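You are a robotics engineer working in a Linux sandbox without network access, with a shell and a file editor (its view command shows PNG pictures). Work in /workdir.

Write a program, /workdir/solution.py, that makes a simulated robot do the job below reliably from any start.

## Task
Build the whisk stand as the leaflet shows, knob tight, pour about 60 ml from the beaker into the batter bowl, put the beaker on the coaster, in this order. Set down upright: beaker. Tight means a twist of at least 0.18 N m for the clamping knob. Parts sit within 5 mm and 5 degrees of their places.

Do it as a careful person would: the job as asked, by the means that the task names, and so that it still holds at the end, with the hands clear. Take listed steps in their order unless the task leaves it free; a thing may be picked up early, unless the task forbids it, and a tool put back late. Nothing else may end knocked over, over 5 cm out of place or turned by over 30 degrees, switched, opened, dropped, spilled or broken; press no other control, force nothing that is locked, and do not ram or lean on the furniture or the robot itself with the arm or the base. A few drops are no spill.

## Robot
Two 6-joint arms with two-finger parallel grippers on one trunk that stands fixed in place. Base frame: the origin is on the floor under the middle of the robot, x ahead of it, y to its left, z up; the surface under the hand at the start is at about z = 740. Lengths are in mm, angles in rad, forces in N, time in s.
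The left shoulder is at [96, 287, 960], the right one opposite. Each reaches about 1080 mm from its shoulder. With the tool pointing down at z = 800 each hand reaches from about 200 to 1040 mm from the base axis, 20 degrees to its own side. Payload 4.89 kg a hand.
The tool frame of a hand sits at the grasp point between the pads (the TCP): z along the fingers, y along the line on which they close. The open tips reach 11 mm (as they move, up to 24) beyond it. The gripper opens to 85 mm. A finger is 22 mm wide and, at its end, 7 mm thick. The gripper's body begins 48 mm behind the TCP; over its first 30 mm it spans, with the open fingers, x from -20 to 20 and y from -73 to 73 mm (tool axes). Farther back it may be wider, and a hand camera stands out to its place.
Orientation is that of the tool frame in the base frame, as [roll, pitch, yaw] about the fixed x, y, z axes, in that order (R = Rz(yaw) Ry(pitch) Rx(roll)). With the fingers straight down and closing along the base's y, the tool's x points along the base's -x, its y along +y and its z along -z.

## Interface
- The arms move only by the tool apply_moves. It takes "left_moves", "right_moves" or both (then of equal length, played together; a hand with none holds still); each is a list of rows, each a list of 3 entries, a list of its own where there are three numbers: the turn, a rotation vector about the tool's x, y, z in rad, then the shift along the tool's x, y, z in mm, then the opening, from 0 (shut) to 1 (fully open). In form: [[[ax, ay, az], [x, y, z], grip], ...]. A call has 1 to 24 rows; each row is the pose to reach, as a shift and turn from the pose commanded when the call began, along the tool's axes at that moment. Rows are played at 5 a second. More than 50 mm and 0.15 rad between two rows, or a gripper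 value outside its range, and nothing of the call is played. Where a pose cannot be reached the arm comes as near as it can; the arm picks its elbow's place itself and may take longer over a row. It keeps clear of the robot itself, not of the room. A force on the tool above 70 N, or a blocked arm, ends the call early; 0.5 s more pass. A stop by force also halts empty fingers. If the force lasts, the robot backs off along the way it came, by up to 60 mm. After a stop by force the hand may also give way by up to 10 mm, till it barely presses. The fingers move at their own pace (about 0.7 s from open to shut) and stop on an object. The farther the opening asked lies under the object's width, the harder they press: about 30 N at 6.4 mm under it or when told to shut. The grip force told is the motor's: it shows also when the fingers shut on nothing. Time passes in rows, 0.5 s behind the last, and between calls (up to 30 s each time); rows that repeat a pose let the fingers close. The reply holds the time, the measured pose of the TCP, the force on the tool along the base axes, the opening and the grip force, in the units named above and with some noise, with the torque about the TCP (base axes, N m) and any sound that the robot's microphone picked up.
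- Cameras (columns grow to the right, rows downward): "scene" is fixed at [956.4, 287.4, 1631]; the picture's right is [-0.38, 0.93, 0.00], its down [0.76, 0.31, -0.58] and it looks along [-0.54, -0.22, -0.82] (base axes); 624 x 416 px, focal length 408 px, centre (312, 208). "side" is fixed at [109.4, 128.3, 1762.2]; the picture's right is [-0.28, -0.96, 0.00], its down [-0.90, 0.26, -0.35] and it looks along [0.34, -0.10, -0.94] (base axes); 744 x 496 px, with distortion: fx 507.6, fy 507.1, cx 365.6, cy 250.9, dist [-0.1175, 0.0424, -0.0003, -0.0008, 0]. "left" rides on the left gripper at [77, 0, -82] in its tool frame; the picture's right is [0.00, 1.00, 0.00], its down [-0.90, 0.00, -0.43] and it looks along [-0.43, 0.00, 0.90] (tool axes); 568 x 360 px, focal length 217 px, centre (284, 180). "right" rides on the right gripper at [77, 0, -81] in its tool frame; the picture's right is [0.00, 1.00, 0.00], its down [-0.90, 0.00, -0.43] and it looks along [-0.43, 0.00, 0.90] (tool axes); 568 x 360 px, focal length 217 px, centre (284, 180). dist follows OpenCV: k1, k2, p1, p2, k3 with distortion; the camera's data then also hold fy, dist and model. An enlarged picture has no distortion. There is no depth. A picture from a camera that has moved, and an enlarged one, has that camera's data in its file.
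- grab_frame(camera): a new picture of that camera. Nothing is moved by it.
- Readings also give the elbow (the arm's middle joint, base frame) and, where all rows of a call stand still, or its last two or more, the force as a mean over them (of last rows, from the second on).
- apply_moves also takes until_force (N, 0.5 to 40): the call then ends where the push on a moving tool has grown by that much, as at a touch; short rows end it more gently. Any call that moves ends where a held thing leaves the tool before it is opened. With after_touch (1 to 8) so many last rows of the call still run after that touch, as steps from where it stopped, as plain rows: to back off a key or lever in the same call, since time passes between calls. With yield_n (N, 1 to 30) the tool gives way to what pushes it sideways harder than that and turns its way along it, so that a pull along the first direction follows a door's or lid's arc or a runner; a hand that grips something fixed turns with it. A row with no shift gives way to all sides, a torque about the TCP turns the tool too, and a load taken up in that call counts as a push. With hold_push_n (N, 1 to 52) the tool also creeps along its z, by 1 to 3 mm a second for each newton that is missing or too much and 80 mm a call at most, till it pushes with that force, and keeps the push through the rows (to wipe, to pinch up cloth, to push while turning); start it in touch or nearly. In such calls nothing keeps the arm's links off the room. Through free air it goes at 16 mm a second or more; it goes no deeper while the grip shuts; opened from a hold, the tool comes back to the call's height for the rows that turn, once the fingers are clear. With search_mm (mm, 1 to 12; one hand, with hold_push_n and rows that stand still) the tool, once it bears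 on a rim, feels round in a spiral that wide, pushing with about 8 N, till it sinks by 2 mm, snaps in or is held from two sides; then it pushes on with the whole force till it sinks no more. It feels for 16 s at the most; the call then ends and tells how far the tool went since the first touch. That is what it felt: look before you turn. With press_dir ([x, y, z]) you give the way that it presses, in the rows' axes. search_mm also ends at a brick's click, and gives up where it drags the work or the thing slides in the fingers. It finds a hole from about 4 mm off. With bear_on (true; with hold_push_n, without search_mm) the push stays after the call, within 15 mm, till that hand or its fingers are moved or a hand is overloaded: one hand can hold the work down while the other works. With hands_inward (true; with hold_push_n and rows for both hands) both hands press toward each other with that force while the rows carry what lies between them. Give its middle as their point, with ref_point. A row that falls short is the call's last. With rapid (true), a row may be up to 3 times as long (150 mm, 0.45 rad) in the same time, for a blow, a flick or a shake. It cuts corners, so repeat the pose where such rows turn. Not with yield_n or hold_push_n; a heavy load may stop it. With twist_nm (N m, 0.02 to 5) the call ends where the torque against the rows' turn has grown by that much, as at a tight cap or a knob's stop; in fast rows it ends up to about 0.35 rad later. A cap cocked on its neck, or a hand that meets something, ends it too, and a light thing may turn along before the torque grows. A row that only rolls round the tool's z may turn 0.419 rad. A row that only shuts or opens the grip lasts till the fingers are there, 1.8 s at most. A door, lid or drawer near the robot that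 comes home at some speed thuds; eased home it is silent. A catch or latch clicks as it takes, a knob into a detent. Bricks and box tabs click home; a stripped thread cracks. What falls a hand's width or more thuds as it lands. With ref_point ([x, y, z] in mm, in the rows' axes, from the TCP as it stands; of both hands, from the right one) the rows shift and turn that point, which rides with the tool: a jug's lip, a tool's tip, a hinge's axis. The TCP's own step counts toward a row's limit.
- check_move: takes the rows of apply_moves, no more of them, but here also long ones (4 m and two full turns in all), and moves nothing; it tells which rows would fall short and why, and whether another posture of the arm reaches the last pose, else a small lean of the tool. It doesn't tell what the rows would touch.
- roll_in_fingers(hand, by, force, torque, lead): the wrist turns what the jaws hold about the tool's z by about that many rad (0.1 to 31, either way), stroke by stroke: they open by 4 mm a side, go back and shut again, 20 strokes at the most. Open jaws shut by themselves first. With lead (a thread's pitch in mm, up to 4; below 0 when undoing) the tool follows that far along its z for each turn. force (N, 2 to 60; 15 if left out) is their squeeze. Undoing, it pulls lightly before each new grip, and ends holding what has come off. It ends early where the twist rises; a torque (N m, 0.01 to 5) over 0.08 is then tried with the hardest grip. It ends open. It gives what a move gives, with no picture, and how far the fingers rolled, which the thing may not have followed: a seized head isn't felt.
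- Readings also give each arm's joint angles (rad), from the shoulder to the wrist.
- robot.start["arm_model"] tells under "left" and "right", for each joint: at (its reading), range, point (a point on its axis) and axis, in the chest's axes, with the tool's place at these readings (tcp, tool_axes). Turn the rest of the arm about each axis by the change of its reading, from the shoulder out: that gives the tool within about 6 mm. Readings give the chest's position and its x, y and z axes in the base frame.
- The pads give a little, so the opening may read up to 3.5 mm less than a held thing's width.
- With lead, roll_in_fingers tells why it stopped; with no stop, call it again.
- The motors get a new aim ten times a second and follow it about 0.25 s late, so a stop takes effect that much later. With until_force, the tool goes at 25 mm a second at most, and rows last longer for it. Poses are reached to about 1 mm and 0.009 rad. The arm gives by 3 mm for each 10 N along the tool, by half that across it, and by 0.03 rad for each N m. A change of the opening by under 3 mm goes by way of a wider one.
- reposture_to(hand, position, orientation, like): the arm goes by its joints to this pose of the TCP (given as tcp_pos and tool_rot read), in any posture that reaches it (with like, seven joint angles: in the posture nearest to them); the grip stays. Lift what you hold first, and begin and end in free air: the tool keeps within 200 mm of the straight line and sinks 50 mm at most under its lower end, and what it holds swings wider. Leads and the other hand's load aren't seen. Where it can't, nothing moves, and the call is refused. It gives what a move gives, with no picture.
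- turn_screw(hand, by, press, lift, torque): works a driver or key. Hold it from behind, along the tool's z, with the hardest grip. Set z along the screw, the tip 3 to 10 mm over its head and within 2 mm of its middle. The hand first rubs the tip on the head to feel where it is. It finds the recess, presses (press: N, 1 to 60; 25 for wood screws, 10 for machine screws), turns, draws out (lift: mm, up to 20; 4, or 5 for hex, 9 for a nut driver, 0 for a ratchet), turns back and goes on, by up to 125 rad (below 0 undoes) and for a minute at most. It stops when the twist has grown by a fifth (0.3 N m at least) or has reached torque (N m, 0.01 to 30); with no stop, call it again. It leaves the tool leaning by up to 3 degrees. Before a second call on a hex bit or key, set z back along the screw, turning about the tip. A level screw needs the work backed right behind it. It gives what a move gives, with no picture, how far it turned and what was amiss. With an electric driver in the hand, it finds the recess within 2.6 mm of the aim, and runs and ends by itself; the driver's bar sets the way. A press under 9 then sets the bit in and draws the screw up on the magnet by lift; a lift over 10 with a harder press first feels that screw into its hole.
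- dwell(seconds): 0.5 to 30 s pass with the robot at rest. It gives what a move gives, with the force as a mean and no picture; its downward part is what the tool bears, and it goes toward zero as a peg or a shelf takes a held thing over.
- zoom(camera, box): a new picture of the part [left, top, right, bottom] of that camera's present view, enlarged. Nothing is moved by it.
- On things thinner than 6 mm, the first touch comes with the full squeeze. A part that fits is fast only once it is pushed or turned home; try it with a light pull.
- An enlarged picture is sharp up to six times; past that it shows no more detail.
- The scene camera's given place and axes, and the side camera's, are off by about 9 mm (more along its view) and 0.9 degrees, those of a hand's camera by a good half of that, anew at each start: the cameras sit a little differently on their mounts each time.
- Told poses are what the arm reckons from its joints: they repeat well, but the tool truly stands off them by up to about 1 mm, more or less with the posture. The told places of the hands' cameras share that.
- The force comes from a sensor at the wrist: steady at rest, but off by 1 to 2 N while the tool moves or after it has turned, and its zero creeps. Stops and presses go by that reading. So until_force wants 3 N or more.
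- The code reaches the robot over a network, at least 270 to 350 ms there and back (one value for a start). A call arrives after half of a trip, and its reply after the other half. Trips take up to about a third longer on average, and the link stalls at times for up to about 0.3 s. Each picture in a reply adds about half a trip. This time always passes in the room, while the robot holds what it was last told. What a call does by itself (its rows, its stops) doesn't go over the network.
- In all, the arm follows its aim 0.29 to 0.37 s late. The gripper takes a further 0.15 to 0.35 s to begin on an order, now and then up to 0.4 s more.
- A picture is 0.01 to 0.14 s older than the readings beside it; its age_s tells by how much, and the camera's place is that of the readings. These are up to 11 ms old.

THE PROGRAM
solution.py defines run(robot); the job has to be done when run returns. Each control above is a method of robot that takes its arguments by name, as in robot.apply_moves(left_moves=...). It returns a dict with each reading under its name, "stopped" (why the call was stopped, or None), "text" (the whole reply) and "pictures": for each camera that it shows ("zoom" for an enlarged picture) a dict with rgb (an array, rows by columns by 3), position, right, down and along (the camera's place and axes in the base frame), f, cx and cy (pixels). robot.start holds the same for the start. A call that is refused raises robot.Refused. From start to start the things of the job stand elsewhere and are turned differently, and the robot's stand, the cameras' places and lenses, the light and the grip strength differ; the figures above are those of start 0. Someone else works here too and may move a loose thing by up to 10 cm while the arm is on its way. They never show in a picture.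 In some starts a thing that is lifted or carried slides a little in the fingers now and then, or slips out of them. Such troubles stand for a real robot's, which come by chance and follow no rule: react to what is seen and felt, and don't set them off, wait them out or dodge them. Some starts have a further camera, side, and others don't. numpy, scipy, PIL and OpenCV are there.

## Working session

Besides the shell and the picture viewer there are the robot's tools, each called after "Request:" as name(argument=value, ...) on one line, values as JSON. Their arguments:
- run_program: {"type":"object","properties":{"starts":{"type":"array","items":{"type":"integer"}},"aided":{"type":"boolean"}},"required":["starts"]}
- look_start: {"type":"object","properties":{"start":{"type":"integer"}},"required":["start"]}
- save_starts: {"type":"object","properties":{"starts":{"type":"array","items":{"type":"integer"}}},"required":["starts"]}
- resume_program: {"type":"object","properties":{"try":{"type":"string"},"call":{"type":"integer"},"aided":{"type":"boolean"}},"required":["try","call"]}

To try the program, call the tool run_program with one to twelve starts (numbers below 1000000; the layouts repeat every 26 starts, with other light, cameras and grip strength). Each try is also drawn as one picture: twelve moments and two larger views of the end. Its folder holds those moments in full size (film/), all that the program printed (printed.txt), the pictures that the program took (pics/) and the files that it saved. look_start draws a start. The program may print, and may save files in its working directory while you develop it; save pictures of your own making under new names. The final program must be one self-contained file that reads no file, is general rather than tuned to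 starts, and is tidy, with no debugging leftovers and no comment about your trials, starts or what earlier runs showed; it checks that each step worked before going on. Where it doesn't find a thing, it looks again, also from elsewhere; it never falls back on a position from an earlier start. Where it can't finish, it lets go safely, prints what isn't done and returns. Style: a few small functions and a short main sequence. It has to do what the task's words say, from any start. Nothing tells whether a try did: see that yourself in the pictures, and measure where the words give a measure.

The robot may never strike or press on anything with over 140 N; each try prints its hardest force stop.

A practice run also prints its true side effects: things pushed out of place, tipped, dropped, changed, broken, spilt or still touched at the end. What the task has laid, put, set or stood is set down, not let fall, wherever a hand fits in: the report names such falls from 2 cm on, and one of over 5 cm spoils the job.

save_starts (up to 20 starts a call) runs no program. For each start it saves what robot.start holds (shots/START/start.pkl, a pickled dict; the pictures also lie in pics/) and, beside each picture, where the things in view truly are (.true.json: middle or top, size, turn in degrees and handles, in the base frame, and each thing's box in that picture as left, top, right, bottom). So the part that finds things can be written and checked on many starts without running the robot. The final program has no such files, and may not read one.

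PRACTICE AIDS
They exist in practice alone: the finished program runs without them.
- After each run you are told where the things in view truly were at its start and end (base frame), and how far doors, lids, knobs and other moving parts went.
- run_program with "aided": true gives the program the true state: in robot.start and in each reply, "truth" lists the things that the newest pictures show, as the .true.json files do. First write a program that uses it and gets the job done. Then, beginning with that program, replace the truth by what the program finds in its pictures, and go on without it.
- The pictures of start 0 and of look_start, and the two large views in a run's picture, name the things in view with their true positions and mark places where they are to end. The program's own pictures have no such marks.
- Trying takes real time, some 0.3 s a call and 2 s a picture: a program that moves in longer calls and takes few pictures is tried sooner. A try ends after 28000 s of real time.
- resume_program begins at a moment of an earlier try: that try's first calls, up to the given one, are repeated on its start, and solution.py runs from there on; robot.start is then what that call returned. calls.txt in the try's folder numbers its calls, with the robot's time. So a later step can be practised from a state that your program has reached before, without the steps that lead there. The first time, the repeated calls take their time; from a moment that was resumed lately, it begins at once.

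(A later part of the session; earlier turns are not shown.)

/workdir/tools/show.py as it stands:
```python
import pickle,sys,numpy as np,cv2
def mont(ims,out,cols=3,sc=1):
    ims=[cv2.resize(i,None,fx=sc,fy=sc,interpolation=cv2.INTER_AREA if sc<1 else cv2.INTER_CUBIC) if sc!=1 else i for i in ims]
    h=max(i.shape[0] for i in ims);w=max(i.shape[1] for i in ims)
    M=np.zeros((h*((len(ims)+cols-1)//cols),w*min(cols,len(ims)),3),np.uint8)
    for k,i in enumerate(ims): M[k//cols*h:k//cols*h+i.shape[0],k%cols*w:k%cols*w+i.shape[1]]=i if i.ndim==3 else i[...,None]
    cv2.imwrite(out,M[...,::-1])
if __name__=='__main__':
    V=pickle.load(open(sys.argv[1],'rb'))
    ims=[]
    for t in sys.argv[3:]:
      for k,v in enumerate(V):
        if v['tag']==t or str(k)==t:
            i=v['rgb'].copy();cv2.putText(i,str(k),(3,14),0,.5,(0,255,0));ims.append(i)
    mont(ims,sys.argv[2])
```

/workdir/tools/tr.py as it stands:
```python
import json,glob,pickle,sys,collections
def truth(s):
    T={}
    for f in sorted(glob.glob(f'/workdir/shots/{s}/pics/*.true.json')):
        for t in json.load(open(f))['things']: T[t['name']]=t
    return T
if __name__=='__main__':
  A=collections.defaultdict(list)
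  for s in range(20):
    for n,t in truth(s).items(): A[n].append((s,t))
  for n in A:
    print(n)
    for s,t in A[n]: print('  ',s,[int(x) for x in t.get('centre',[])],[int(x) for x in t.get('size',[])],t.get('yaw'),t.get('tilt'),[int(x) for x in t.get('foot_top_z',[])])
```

View /workdir/tmp/a.png

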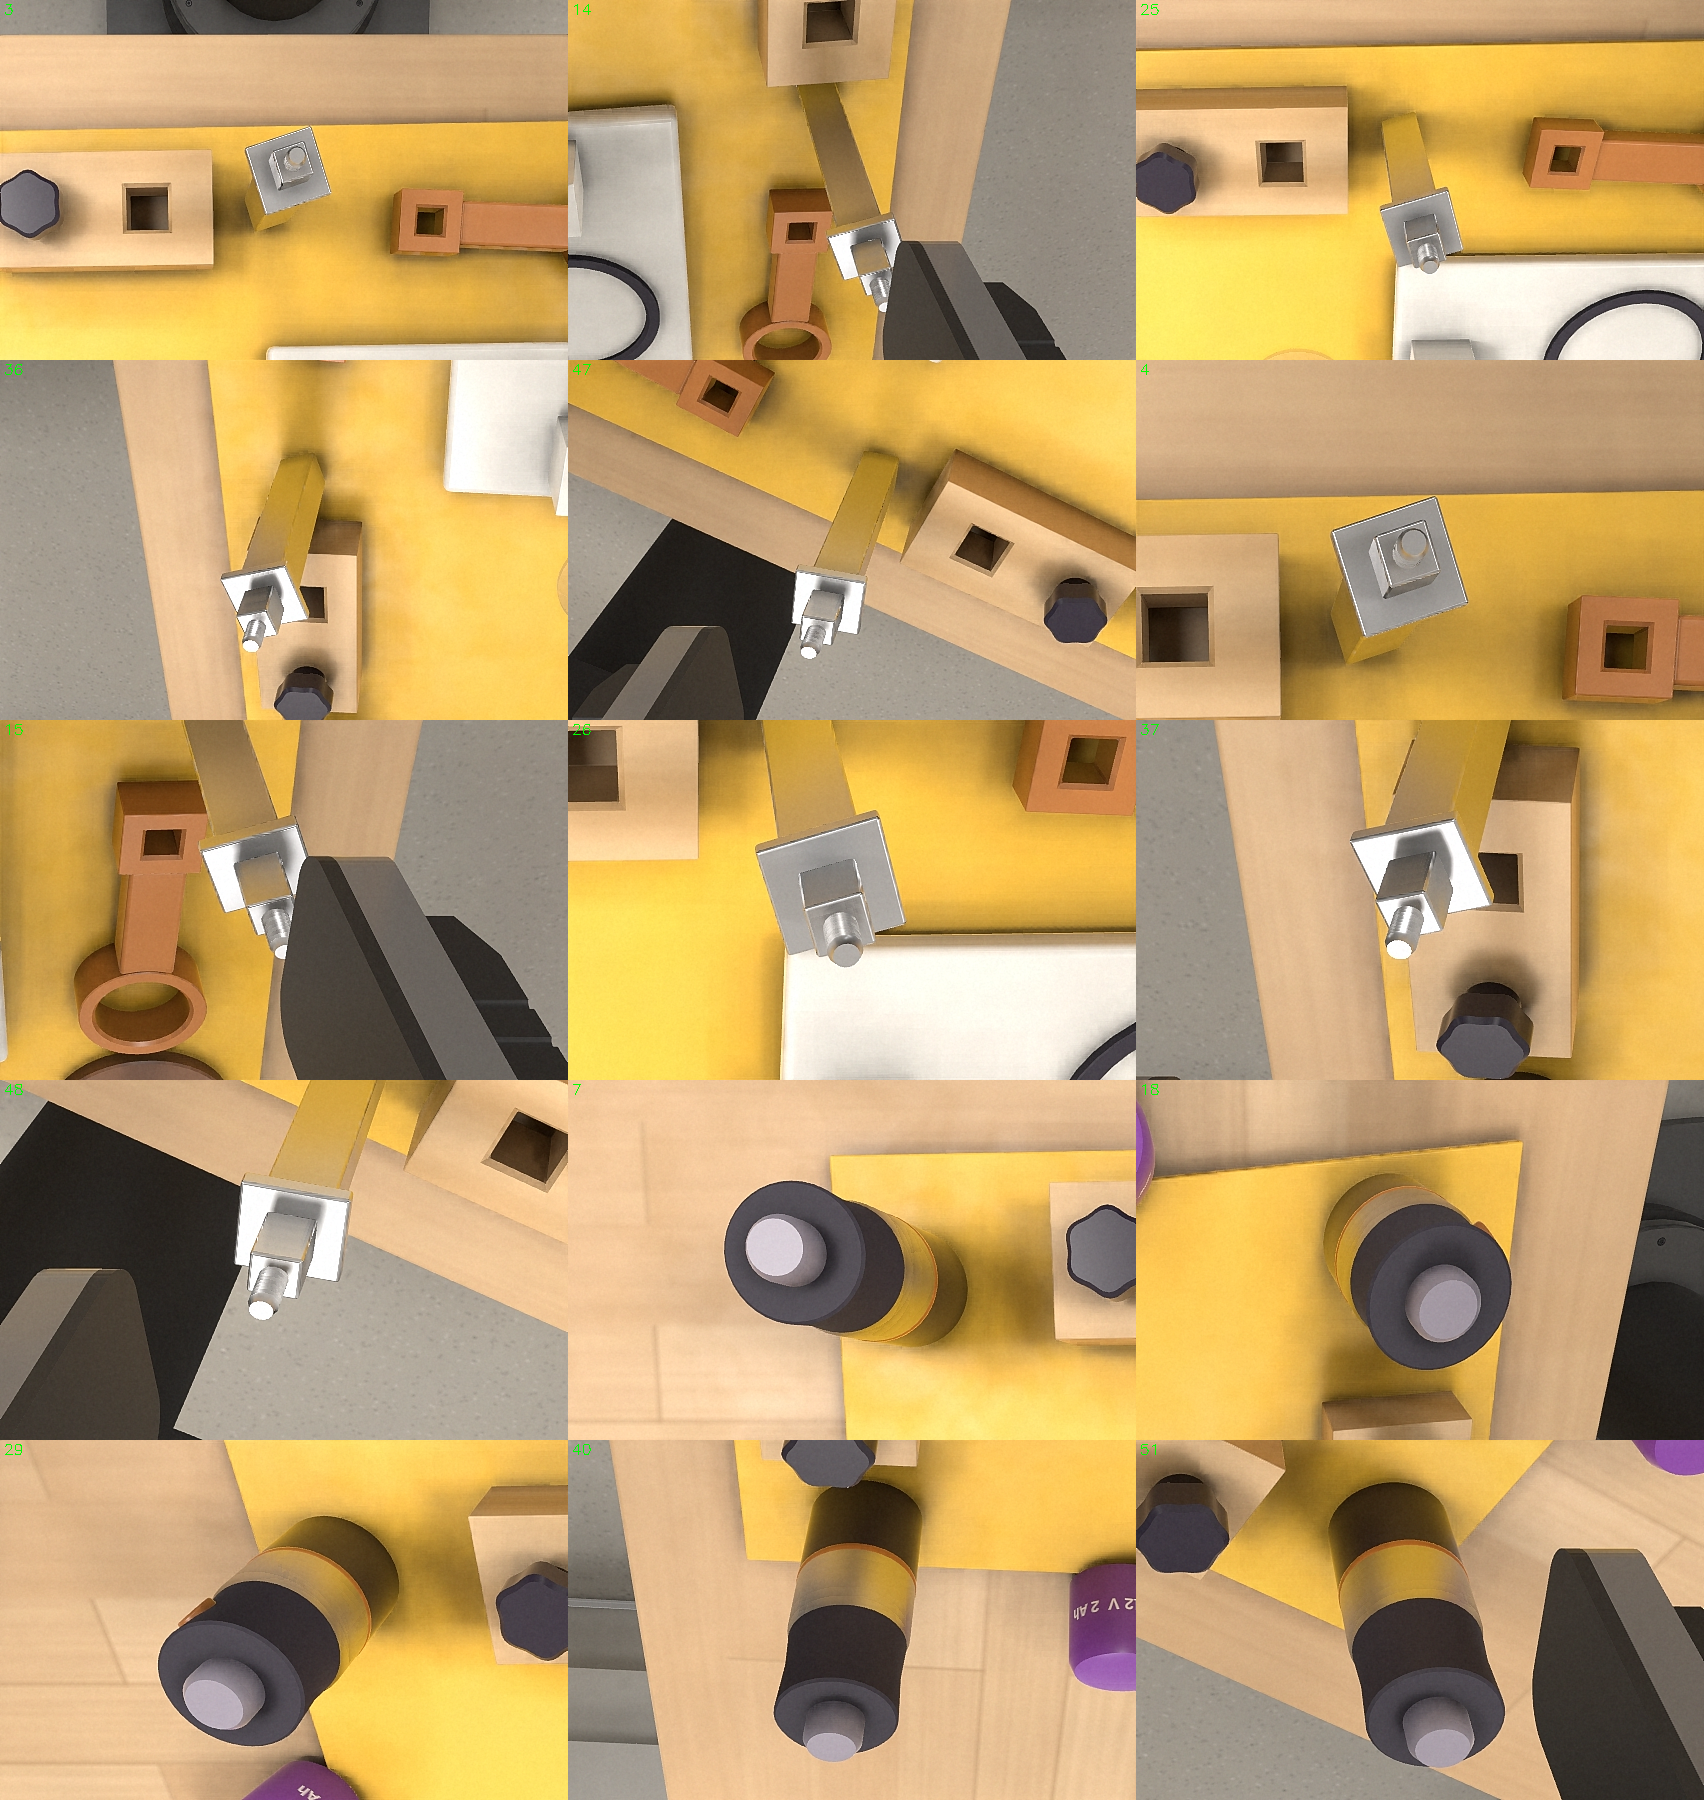

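View /workdir/tmp/b.png

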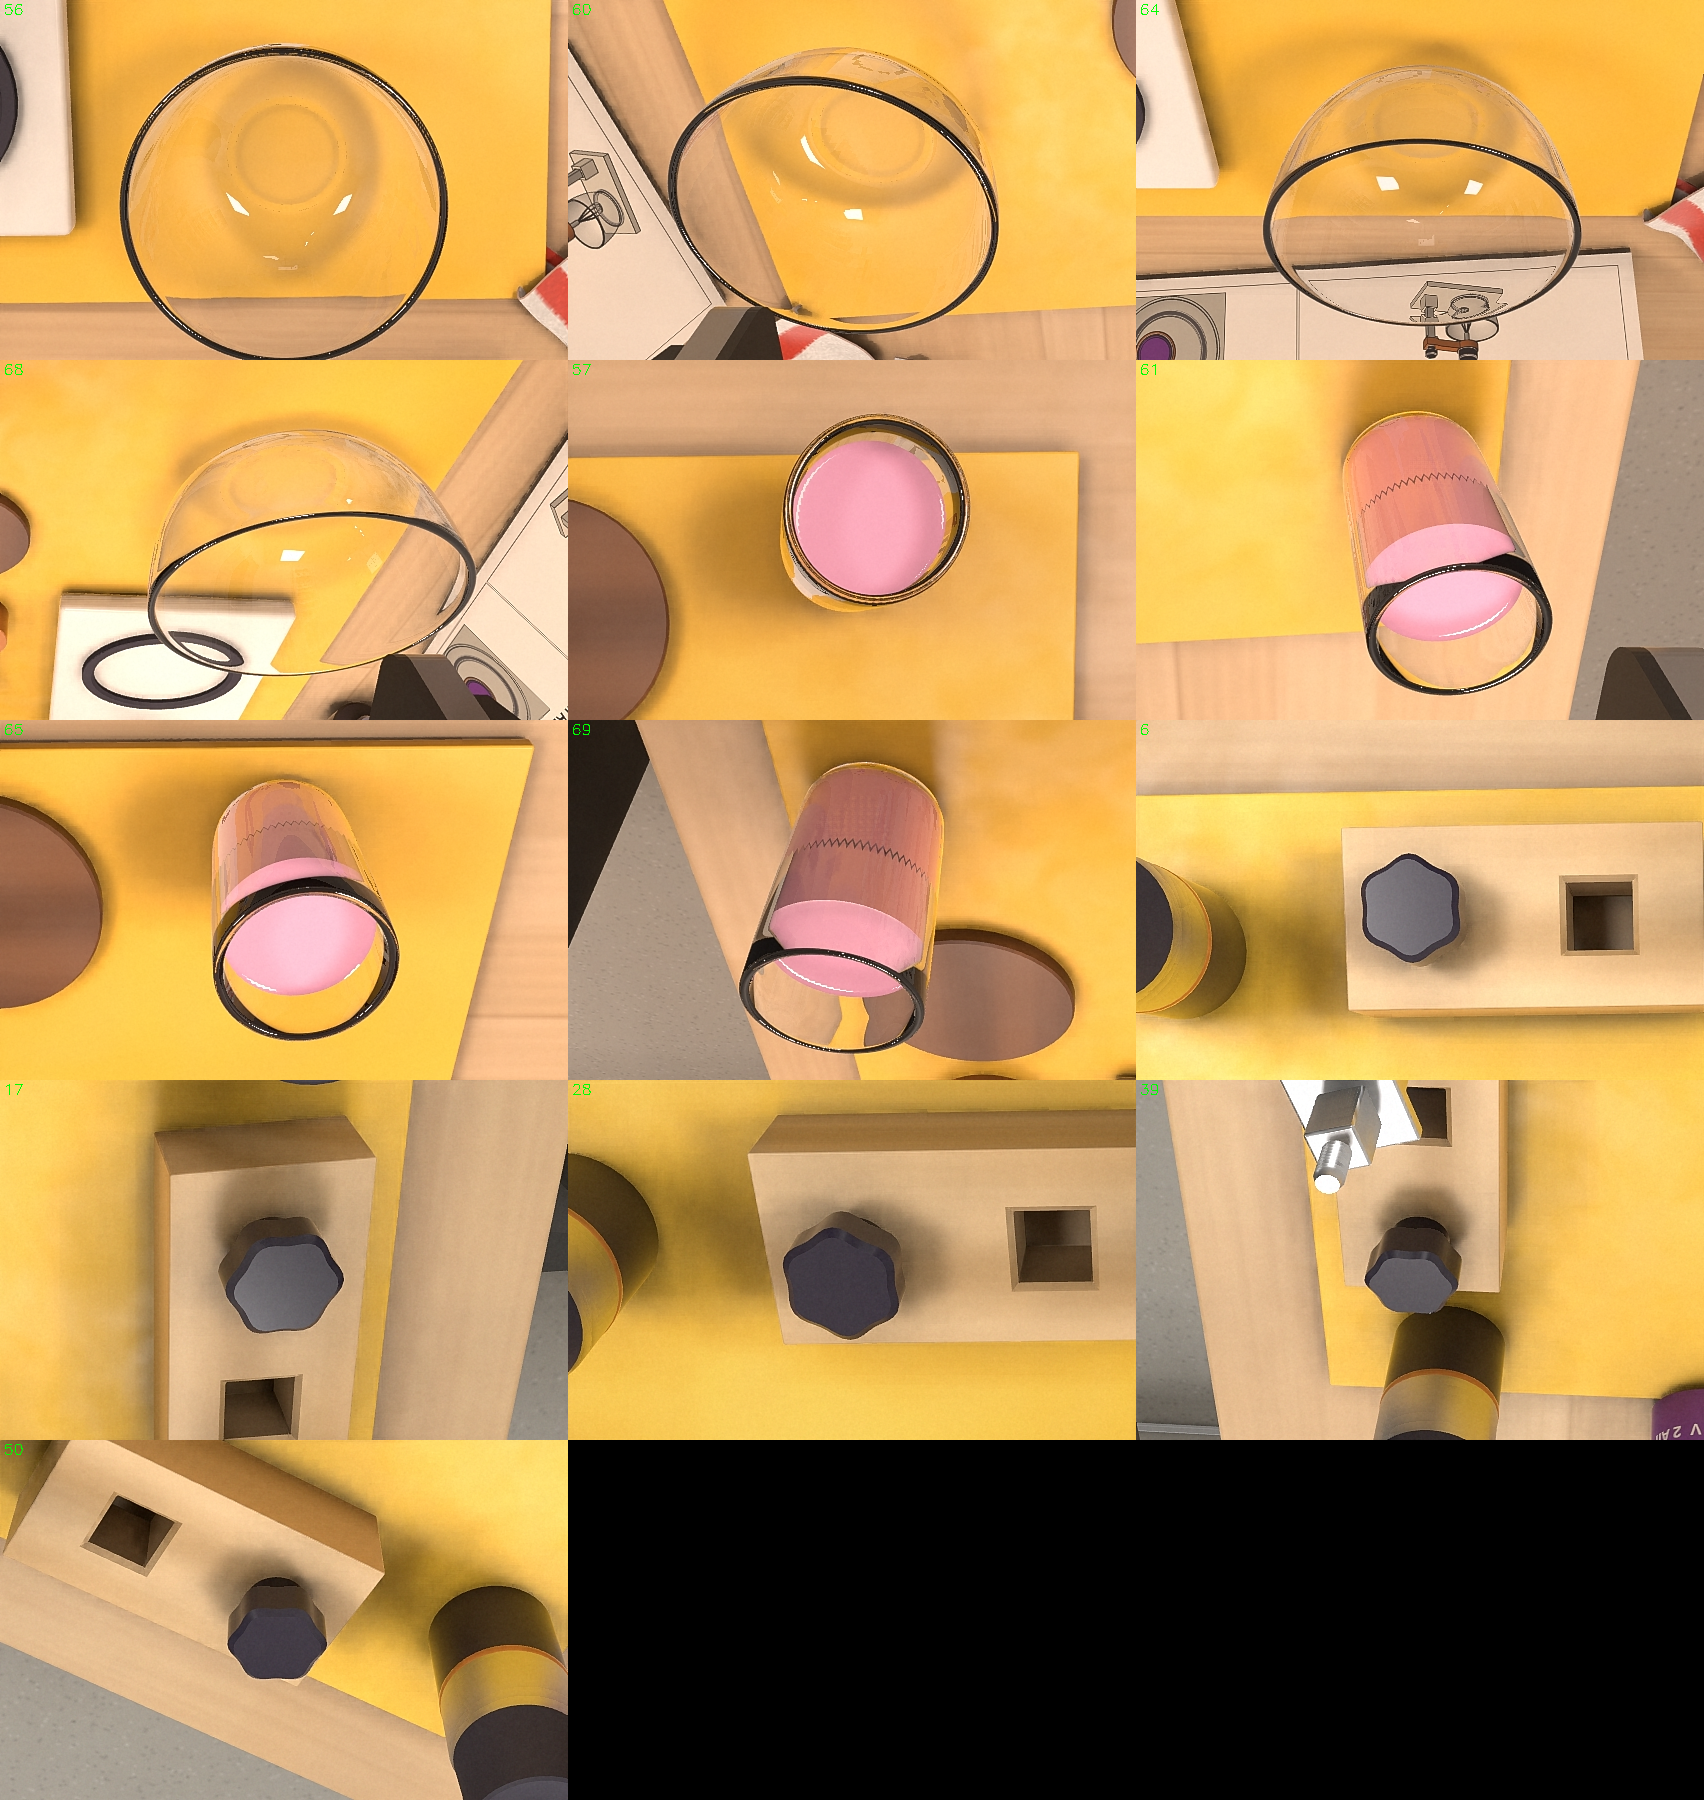

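```bash
cd /workdir
cat > solution.py <<'EOF'
import numpy as np, pickle, time
from scipy.spatial.transform import Rotation as Rot
DOWN=np.diag([-1.,1,-1]); SIDE={'left':1,'right':-1}
def frame(R=np.eye(3),p=(0,0,0)):
    T=np.eye(4);T[:3,:3]=R;T[:3,3]=p;return T
def pose(r,h): return frame(Rot.from_euler('xyz',r[h+'_tool_rot']).as_matrix(),r[h+'_tcp_pos'])
def angles(h,T):
    s=SIDE[h];W=T[:3,3]-242*T[:3,2]-[60,420*s,960]
    psi=np.arctan2(W[1],W[0])+s*np.arcsin(134/np.hypot(*W[:2]))
    return np.r_[psi,(Rot.from_euler('z',-psi)*Rot.from_matrix(T[:3,:3]@DOWN)).as_euler('YXZ')]
def orient(a): return (Rot.from_euler('z',a[0])*Rot.from_euler('YXZ',a[1:])).as_matrix()@DOWN
def run(robot):
    t0=time.time();print('t0',t0)
    cur={h:pose(robot.start,h) for h in SIDE}
    views=[]
    def move(h,T):
        a,b=angles(h,cur[h]),angles(h,T)
        n=int(max(np.linalg.norm(np.r_[abs(a-b)[0]+abs(a-b)[3],(a-b)[1:3]])/.135,np.linalg.norm(T[:3,3]-cur[h][:3,3])/45))+1
        P=[frame(orient(a+(b-a)*k/n),cur[h][:3,3]+(T[:3,3]-cur[h][:3,3])*k/n) for k in range(1,n+1)]+[T]
        for i in range(0,len(P),20):
            Ds=[np.linalg.inv(cur[h])@p for p in P[i:i+20]]
            r=robot.apply_moves(**{h+'_moves':[[Rot.from_matrix(D[:3,:3]).as_rotvec().tolist(),D[:3,3].tolist(),1] for D in Ds]})
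            cur[h]=P[i:i+20][-1]
        print('move',n,r['clock'],r['stopped'],np.round(pose(r,h)[:3,3]-T[:3,3],1),np.round(b,2),r[h+'_joint angles'])
        return r
    def at(h,x,y,z,yaw,tilt):
        s=SIDE[h];R=Rot.from_euler('ZY',[-s*yaw,-tilt],degrees=True).as_matrix()@DOWN
        return frame(R,np.array([x,s*y,z])-R@[77,0,-81])
    move('left',at('left',330,560,1230,0,0))
    for h in ('right','left'):
        for v in [(300,40,1200,0,5),(520,30,1190,-90,-15),(720,200,1220,-140,5),(680,330,1220,0,-15),(540,500,1200,90,10),(360,300,1200,20,-20)]:
            r=move(h,at(h,*v))
            p=dict(robot.grab_frame(camera=h)['pictures'][h]);p.update(tag='wide',cam=h,tool=pose(r,h),cmd=cur[h]);views.append(p)
        move(h,at(h,330,560,1230,0,0))
    pickle.dump(views,open('views.pkl','wb'))
    print('t',time.time()-t0)
    print(' '*3000)
EOF
```

```text
(no output)
```

Request:
run_program(starts=[2,3,9,13])

```text
start 2: the program ran to its end; ended at 67 s after 30 calls; force stops 0; side effects: none; picture: runs/005_start2/film.png
truly, at the start (base frame, mm): whisk stand foot middle [463.0, 57.0, 774.0], turned -89.0 degrees; steel column middle [405.0, -302.0, 823.0], turned 23.0 degrees; batter bowl middle [476.0, 314.0, 786.0], turned -89.0 degrees; holder arm middle [293.0, 8.0, 758.0], turned -84.0 degrees; geared whisk middle [303.0, -171.0, 815.0], turned 25.0 degrees; clamping knob middle [318.0, -187.0, 797.0], turned -89.0 degrees; blender motor middle [430.0, -230.0, 804.0], turned -137.0 degrees; battery pack middle [584.0, -114.0, 770.0], turned 17.0 degrees; beaker middle [350.0, 307.0, 791.0], turned 81.0 degrees; coaster middle [298.0, 209.0, 752.0], turned -90.0 degrees; whisk holder middle [502.0, -125.0, 813.0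], turned -89.0 degrees; yellow backdrop board middle [423.0, 58.0, 744.0], turned -89.0 degrees; column rest middle [318.0, -155.0, 766.0], turned -89.0 degrees; whisk stand leaflet middle [726.0, 183.0, 873.0], turned -94.0 degrees
truly, at the end (base frame, mm): whisk stand foot middle [463.0, 57.0, 774.0], turned -89.0 degrees; steel column middle [405.0, -302.0, 823.0], turned 23.0 degrees; batter bowl middle [476.0, 314.0, 786.0], turned -89.0 degrees; holder arm middle [293.0, 8.0, 758.0], turned -84.0 degrees; geared whisk middle [303.0, -171.0, 815.0], turned 25.0 degrees; clamping knob middle [318.0, -187.0, 797.0], turned -89.0 degrees; blender motor middle [430.0, -230.0, 804.0], turned -137.0 degrees; battery pack middle [584.0, -114.0, 770.0], turned 17.0 degrees; beaker middle [350.0, 307.0, 791.0], turned 81.0 degrees; coaster middle [298.0, 209.0, 752.0], turned -90.0 degrees; tea towel middle [585.0, 547.0, 761.0], its own corners [[703.0, 566.0, 741.0], [576.0, 620.0, 741.0], [518.0, 479.0, 741.0], [545.0, 437.0, 740.0]], 22% lying open

start 3: the program ran to its end; ended at 69 s after 30 calls; force stops 0; side effects: none; picture: runs/005_start3/film.png
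truly, at the start (base frame, mm): whisk stand foot middle [541.0, -33.0, 774.0], turned -102.0 degrees; steel column middle [612.0, -325.0, 823.0], turned 89.0 degrees; batter bowl middle [528.0, 196.0, 786.0], turned -90.0 degrees; holder arm middle [365.0, -51.0, 758.0], turned -90.0 degrees; geared whisk middle [572.0, -376.0, 819.0], turned -77.0 degrees; clamping knob middle [362.0, -304.0, 796.0], turned -90.0 degrees; blender motor middle [626.0, -400.0, 804.0], turned 81.0 degrees; battery pack middle [393.0, -420.0, 769.0], turned 103.0 degrees; beaker middle [354.0, 304.0, 791.0], turned 117.0 degrees; coaster middle [309.0, 184.0, 752.0], turned -13.0 degrees; whisk holder middle [547.0, -244.0, 813.0], turned -90.0 degrees; column rest middle [362.0, -271.0, 766.0], turned -90.0 degrees
truly, at the end (base frame, mm): whisk stand foot middle [541.0, -33.0, 774.0], turned -102.0 degrees; steel column middle [612.0, -325.0, 823.0], turned 89.0 degrees; batter bowl middle [528.0, 196.0, 786.0], turned -90.0 degrees; holder arm middle [365.0, -51.0, 758.0], turned -90.0 degrees; geared whisk middle [572.0, -376.0, 819.0], turned -77.0 degrees; clamping knob middle [362.0, -304.0, 796.0], turned -90.0 degrees; blender motor middle [626.0, -400.0, 804.0], turned 81.0 degrees; battery pack middle [393.0, -420.0, 769.0], turned 103.0 degrees; beaker middle [354.0, 304.0, 791.0], turned 117.0 degrees; coaster middle [309.0, 184.0, 752.0], turned -13.0 degrees

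start 9: the program ran to its end; ended at 66 s after 30 calls; force stops 0; side effects: none; picture: runs/005_start9/film.png
truly, at the start (base frame, mm): whisk stand foot middle [565.0, 57.0, 774.0], turned -88.0 degrees; steel column middle [799.0, -53.0, 753.0], turned -92.0 degrees; batter bowl middle [578.0, 315.0, 786.0], turned -88.0 degrees; holder arm middle [416.0, 67.0, 758.0], turned -92.0 degrees; geared whisk middle [479.0, -51.0, 771.0], turned -155.0 degrees; clamping knob middle [422.0, -188.0, 797.0], turned -88.0 degrees; blender motor middle [433.0, -395.0, 765.0], turned 21.0 degrees; battery pack middle [804.0, -96.0, 761.0], turned -177.0 degrees; beaker middle [442.0, 327.0, 791.0], turned 86.0 degrees; coaster middle [420.0, 230.0, 752.0], turned -88.0 degrees; whisk stand leaflet middle [820.0, 251.0, 873.0], turned -87.0 degrees; whisk holder middle [605.0, -125.0, 813.0], turned -88.0 degrees; column rest middle [421.0, -155.0, 766.0], turned -88.0 degrees
truly, at the end (base frame, mm): whisk stand foot middle [565.0, 57.0, 774.0], turned -88.0 degrees; steel column middle [799.0, -53.0, 753.0], turned -92.0 degrees; batter bowl middle [578.0, 315.0, 786.0], turned -88.0 degrees; holder arm middle [416.0, 67.0, 758.0], turned -92.0 degrees; geared whisk middle [479.0, -51.0, 771.0], turned -155.0 degrees; clamping knob middle [422.0, -188.0, 797.0], turned -88.0 degrees; blender motor middle [433.0, -395.0, 765.0], turned 21.0 degrees; battery pack middle [804.0, -96.0, 761.0], turned -177.0 degrees; beaker middle [442.0, 327.0, 791.0], turned 86.0 degrees; coaster middle [420.0, 230.0, 752.0], turned -88.0 degrees

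start 13: the program ran to its end; ended at 68 s after 30 calls; force stops 0; side effects: none; picture: runs/005_start13/film.png
truly, at the start (base frame, mm): whisk stand foot middle [490.0, 33.0, 774.0], turned 75.0 degrees; steel column middle [485.0, -448.0, 753.0], turned -179.0 degrees; batter bowl middle [482.0, 259.0, 786.0], turned -91.0 degrees; holder arm middle [311.0, 18.0, 758.0], turned -91.0 degrees; geared whisk middle [254.0, -47.0, 776.0], turned 93.0 degrees; clamping knob middle [300.0, -235.0, 796.0], turned -91.0 degrees; blender motor middle [558.0, -344.0, 804.0], turned 124.0 degrees; battery pack middle [374.0, -341.0, 769.0], turned -152.0 degrees; beaker middle [306.0, 330.0, 791.0], turned 87.0 degrees; coaster middle [301.0, 177.0, 752.0], turned 3.0 degrees; whisk holder middle [487.0, -181.0, 813.0], turned -91.0 degrees; yellow backdrop board middle [416.0, 6.0, 744.0], turned -91.0 degrees; tea towel middle [586.0, 497.0, 762.0], its own corners [[703.0, 516.0, 741.0], [576.0, 570.0, 741.0], [518.0, 429.0, 741.0], [545.0, 386.0, 741.0]], 22% lying open; column rest middle [301.0, -202.0, 766.0], turned -91.0 degrees
truly, at the end (base frame, mm): whisk stand foot middle [490.0, 33.0, 774.0], turned 75.0 degrees; steel column middle [485.0, -448.0, 753.0], turned -179.0 degrees; batter bowl middle [482.0, 259.0, 786.0], turned -91.0 degrees; holder arm middle [311.0, 18.0, 758.0], turned -91.0 degrees; geared whisk middle [254.0, -47.0, 776.0], turned 93.0 degrees; clamping knob middle [300.0, -235.0, 796.0], turned -91.0 degrees; blender motor middle [558.0, -344.0, 804.0], turned 124.0 degrees; battery pack middle [374.0, -341.0, 769.0], turned -152.0 degrees; beaker middle [306.0, 330.0, 791.0], turned 87.0 degrees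; coaster middle [301.0, 177.0, 752.0], turned 3.0 degrees; tea towel middle [586.0, 497.0, 762.0], its own corners [[703.0, 516.0, 741.0], [576.0, 570.0, 741.0], [518.0, 429.0, 741.0], [545.0, 386.0, 741.0]], 22% lying open
```

```bash
cd /workdir; ls runs; grep '^t' runs/*/printed.txt; grep move runs/*start13/printed.txt
```

```text
001_start0
004_start0
005_start13
005_start2
005_start3
005_start9
runs/005_start13/printed.txt:t0 1797992917.9764926
runs/005_start13/printed.txt:t 88.9736077785492
runs/005_start2/printed.txt:t0 1797992921.1520524
runs/005_start2/printed.txt:t 80.80342960357666
runs/005_start3/printed.txt:t0 1797992912.6904607
runs/005_start3/printed.txt:t 80.83764362335205
runs/005_start9/printed.txt:t0 1797992920.4119344
runs/005_start9/printed.txt:t 75.26541018486023
move 7 2.5 None [ 0.  -0.5  0.4] [ 0.75  0.    0.   -0.75] [-0.75, -0.34, 0.0, 1.833, 1.492, 1.569, -0.75]
move 3 4.2 None [-0.3  0.4  0.2] [ 0.62 -0.07 -0.05 -0.62] [0.618, -0.054, 0.0, 1.686, 1.7, 1.62, 0.618]
move 12 8.3 None [-0.3  0.2  0.6] [ 0.28 -0.07  0.25 -1.86] [0.283, 0.075, 0.0, 1.663, 1.812, 1.316, 1.868]
move 7 11.6 None [0.1 0.1 0.3] [ 0.07  0.07 -0.05 -2.52] [0.073, 0.316, 0.0, 1.176, 1.426, 1.62, 2.522]
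move 21 18.7 None [-0.3 -0.5  0.1] [-0.06  0.26 -0.02  0.06] [-0.061, 0.621, 0.0, 0.754, 1.115, 1.588, -0.058]
move 17 23.7 None [-0.5 -0.2  0.3] [-0.35  0.06  0.16  1.92] [-0.351, -0.072, 0.0, 1.658, 1.525, 1.405, -1.922]
move 16 28.6 None [-0.2 -0.5  0.3] [ 0.07  0.34 -0.09  0.26] [0.066, -0.134, 0.0, 1.763, 1.295, 1.663, -0.271]
move 11 32.5 None [-0.1 -0.5  0.2] [-0.75  0.    0.    0.75] [-0.752, -0.34, 0.0, 1.833, 1.492, 1.567, -0.749]
move 21 39.1 None [ 0.1 -0.2  0.5] [-0.62 -0.07  0.05  0.62] [0.618, -0.058, 0.0, 1.689, 1.705, 1.62, 0.614]
move 12 43.5 None [0.5 0.1 0.4] [-0.28 -0.07 -0.25  1.86] [0.284, 0.075, 0.0, 1.663, 1.817, 1.319, 1.864]
move 7 46.6 None [-0.2  0.4  0.1] [-0.07  0.07  0.05  2.52] [0.073, 0.318, 0.0, 1.176, 1.422, 1.62, 2.519]
move 21 53.6 None [0.1 0.4 0.2] [ 0.06  0.26  0.02 -0.06] [-0.061, 0.627, 0.0, 0.745, 1.107, 1.583, -0.058]
move 17 58.7 None [ 0.1 -0.1  0.3] [ 0.35  0.06 -0.16 -1.92] [-0.349, -0.072, 0.0, 1.656, 1.527, 1.407, -1.92]
move 16 63.6 None [-0.2 -0.4  0.5] [-0.07  0.34  0.09 -0.26] [0.07, -0.131, 0.0, 1.759, 1.29, 1.665, -0.264]
move 11 67.5 None [0.4 0.1 0. ] [ 0.75  0.    0.   -0.75] [-0.75, -0.339, 0.0, 1.833, 1.494, 1.571, -0.75]
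```

```bash
cd /workdir; python3 tools/show.py runs/005_start9/views.pkl tmp/a.png 0 1 2 3 4 5 ; python3 tools/show.py runs/004*/views.pkl tmp/b.png 2 13 35 10 21 43 8 19 41 9 31 42 
```

```text
(no output)
```

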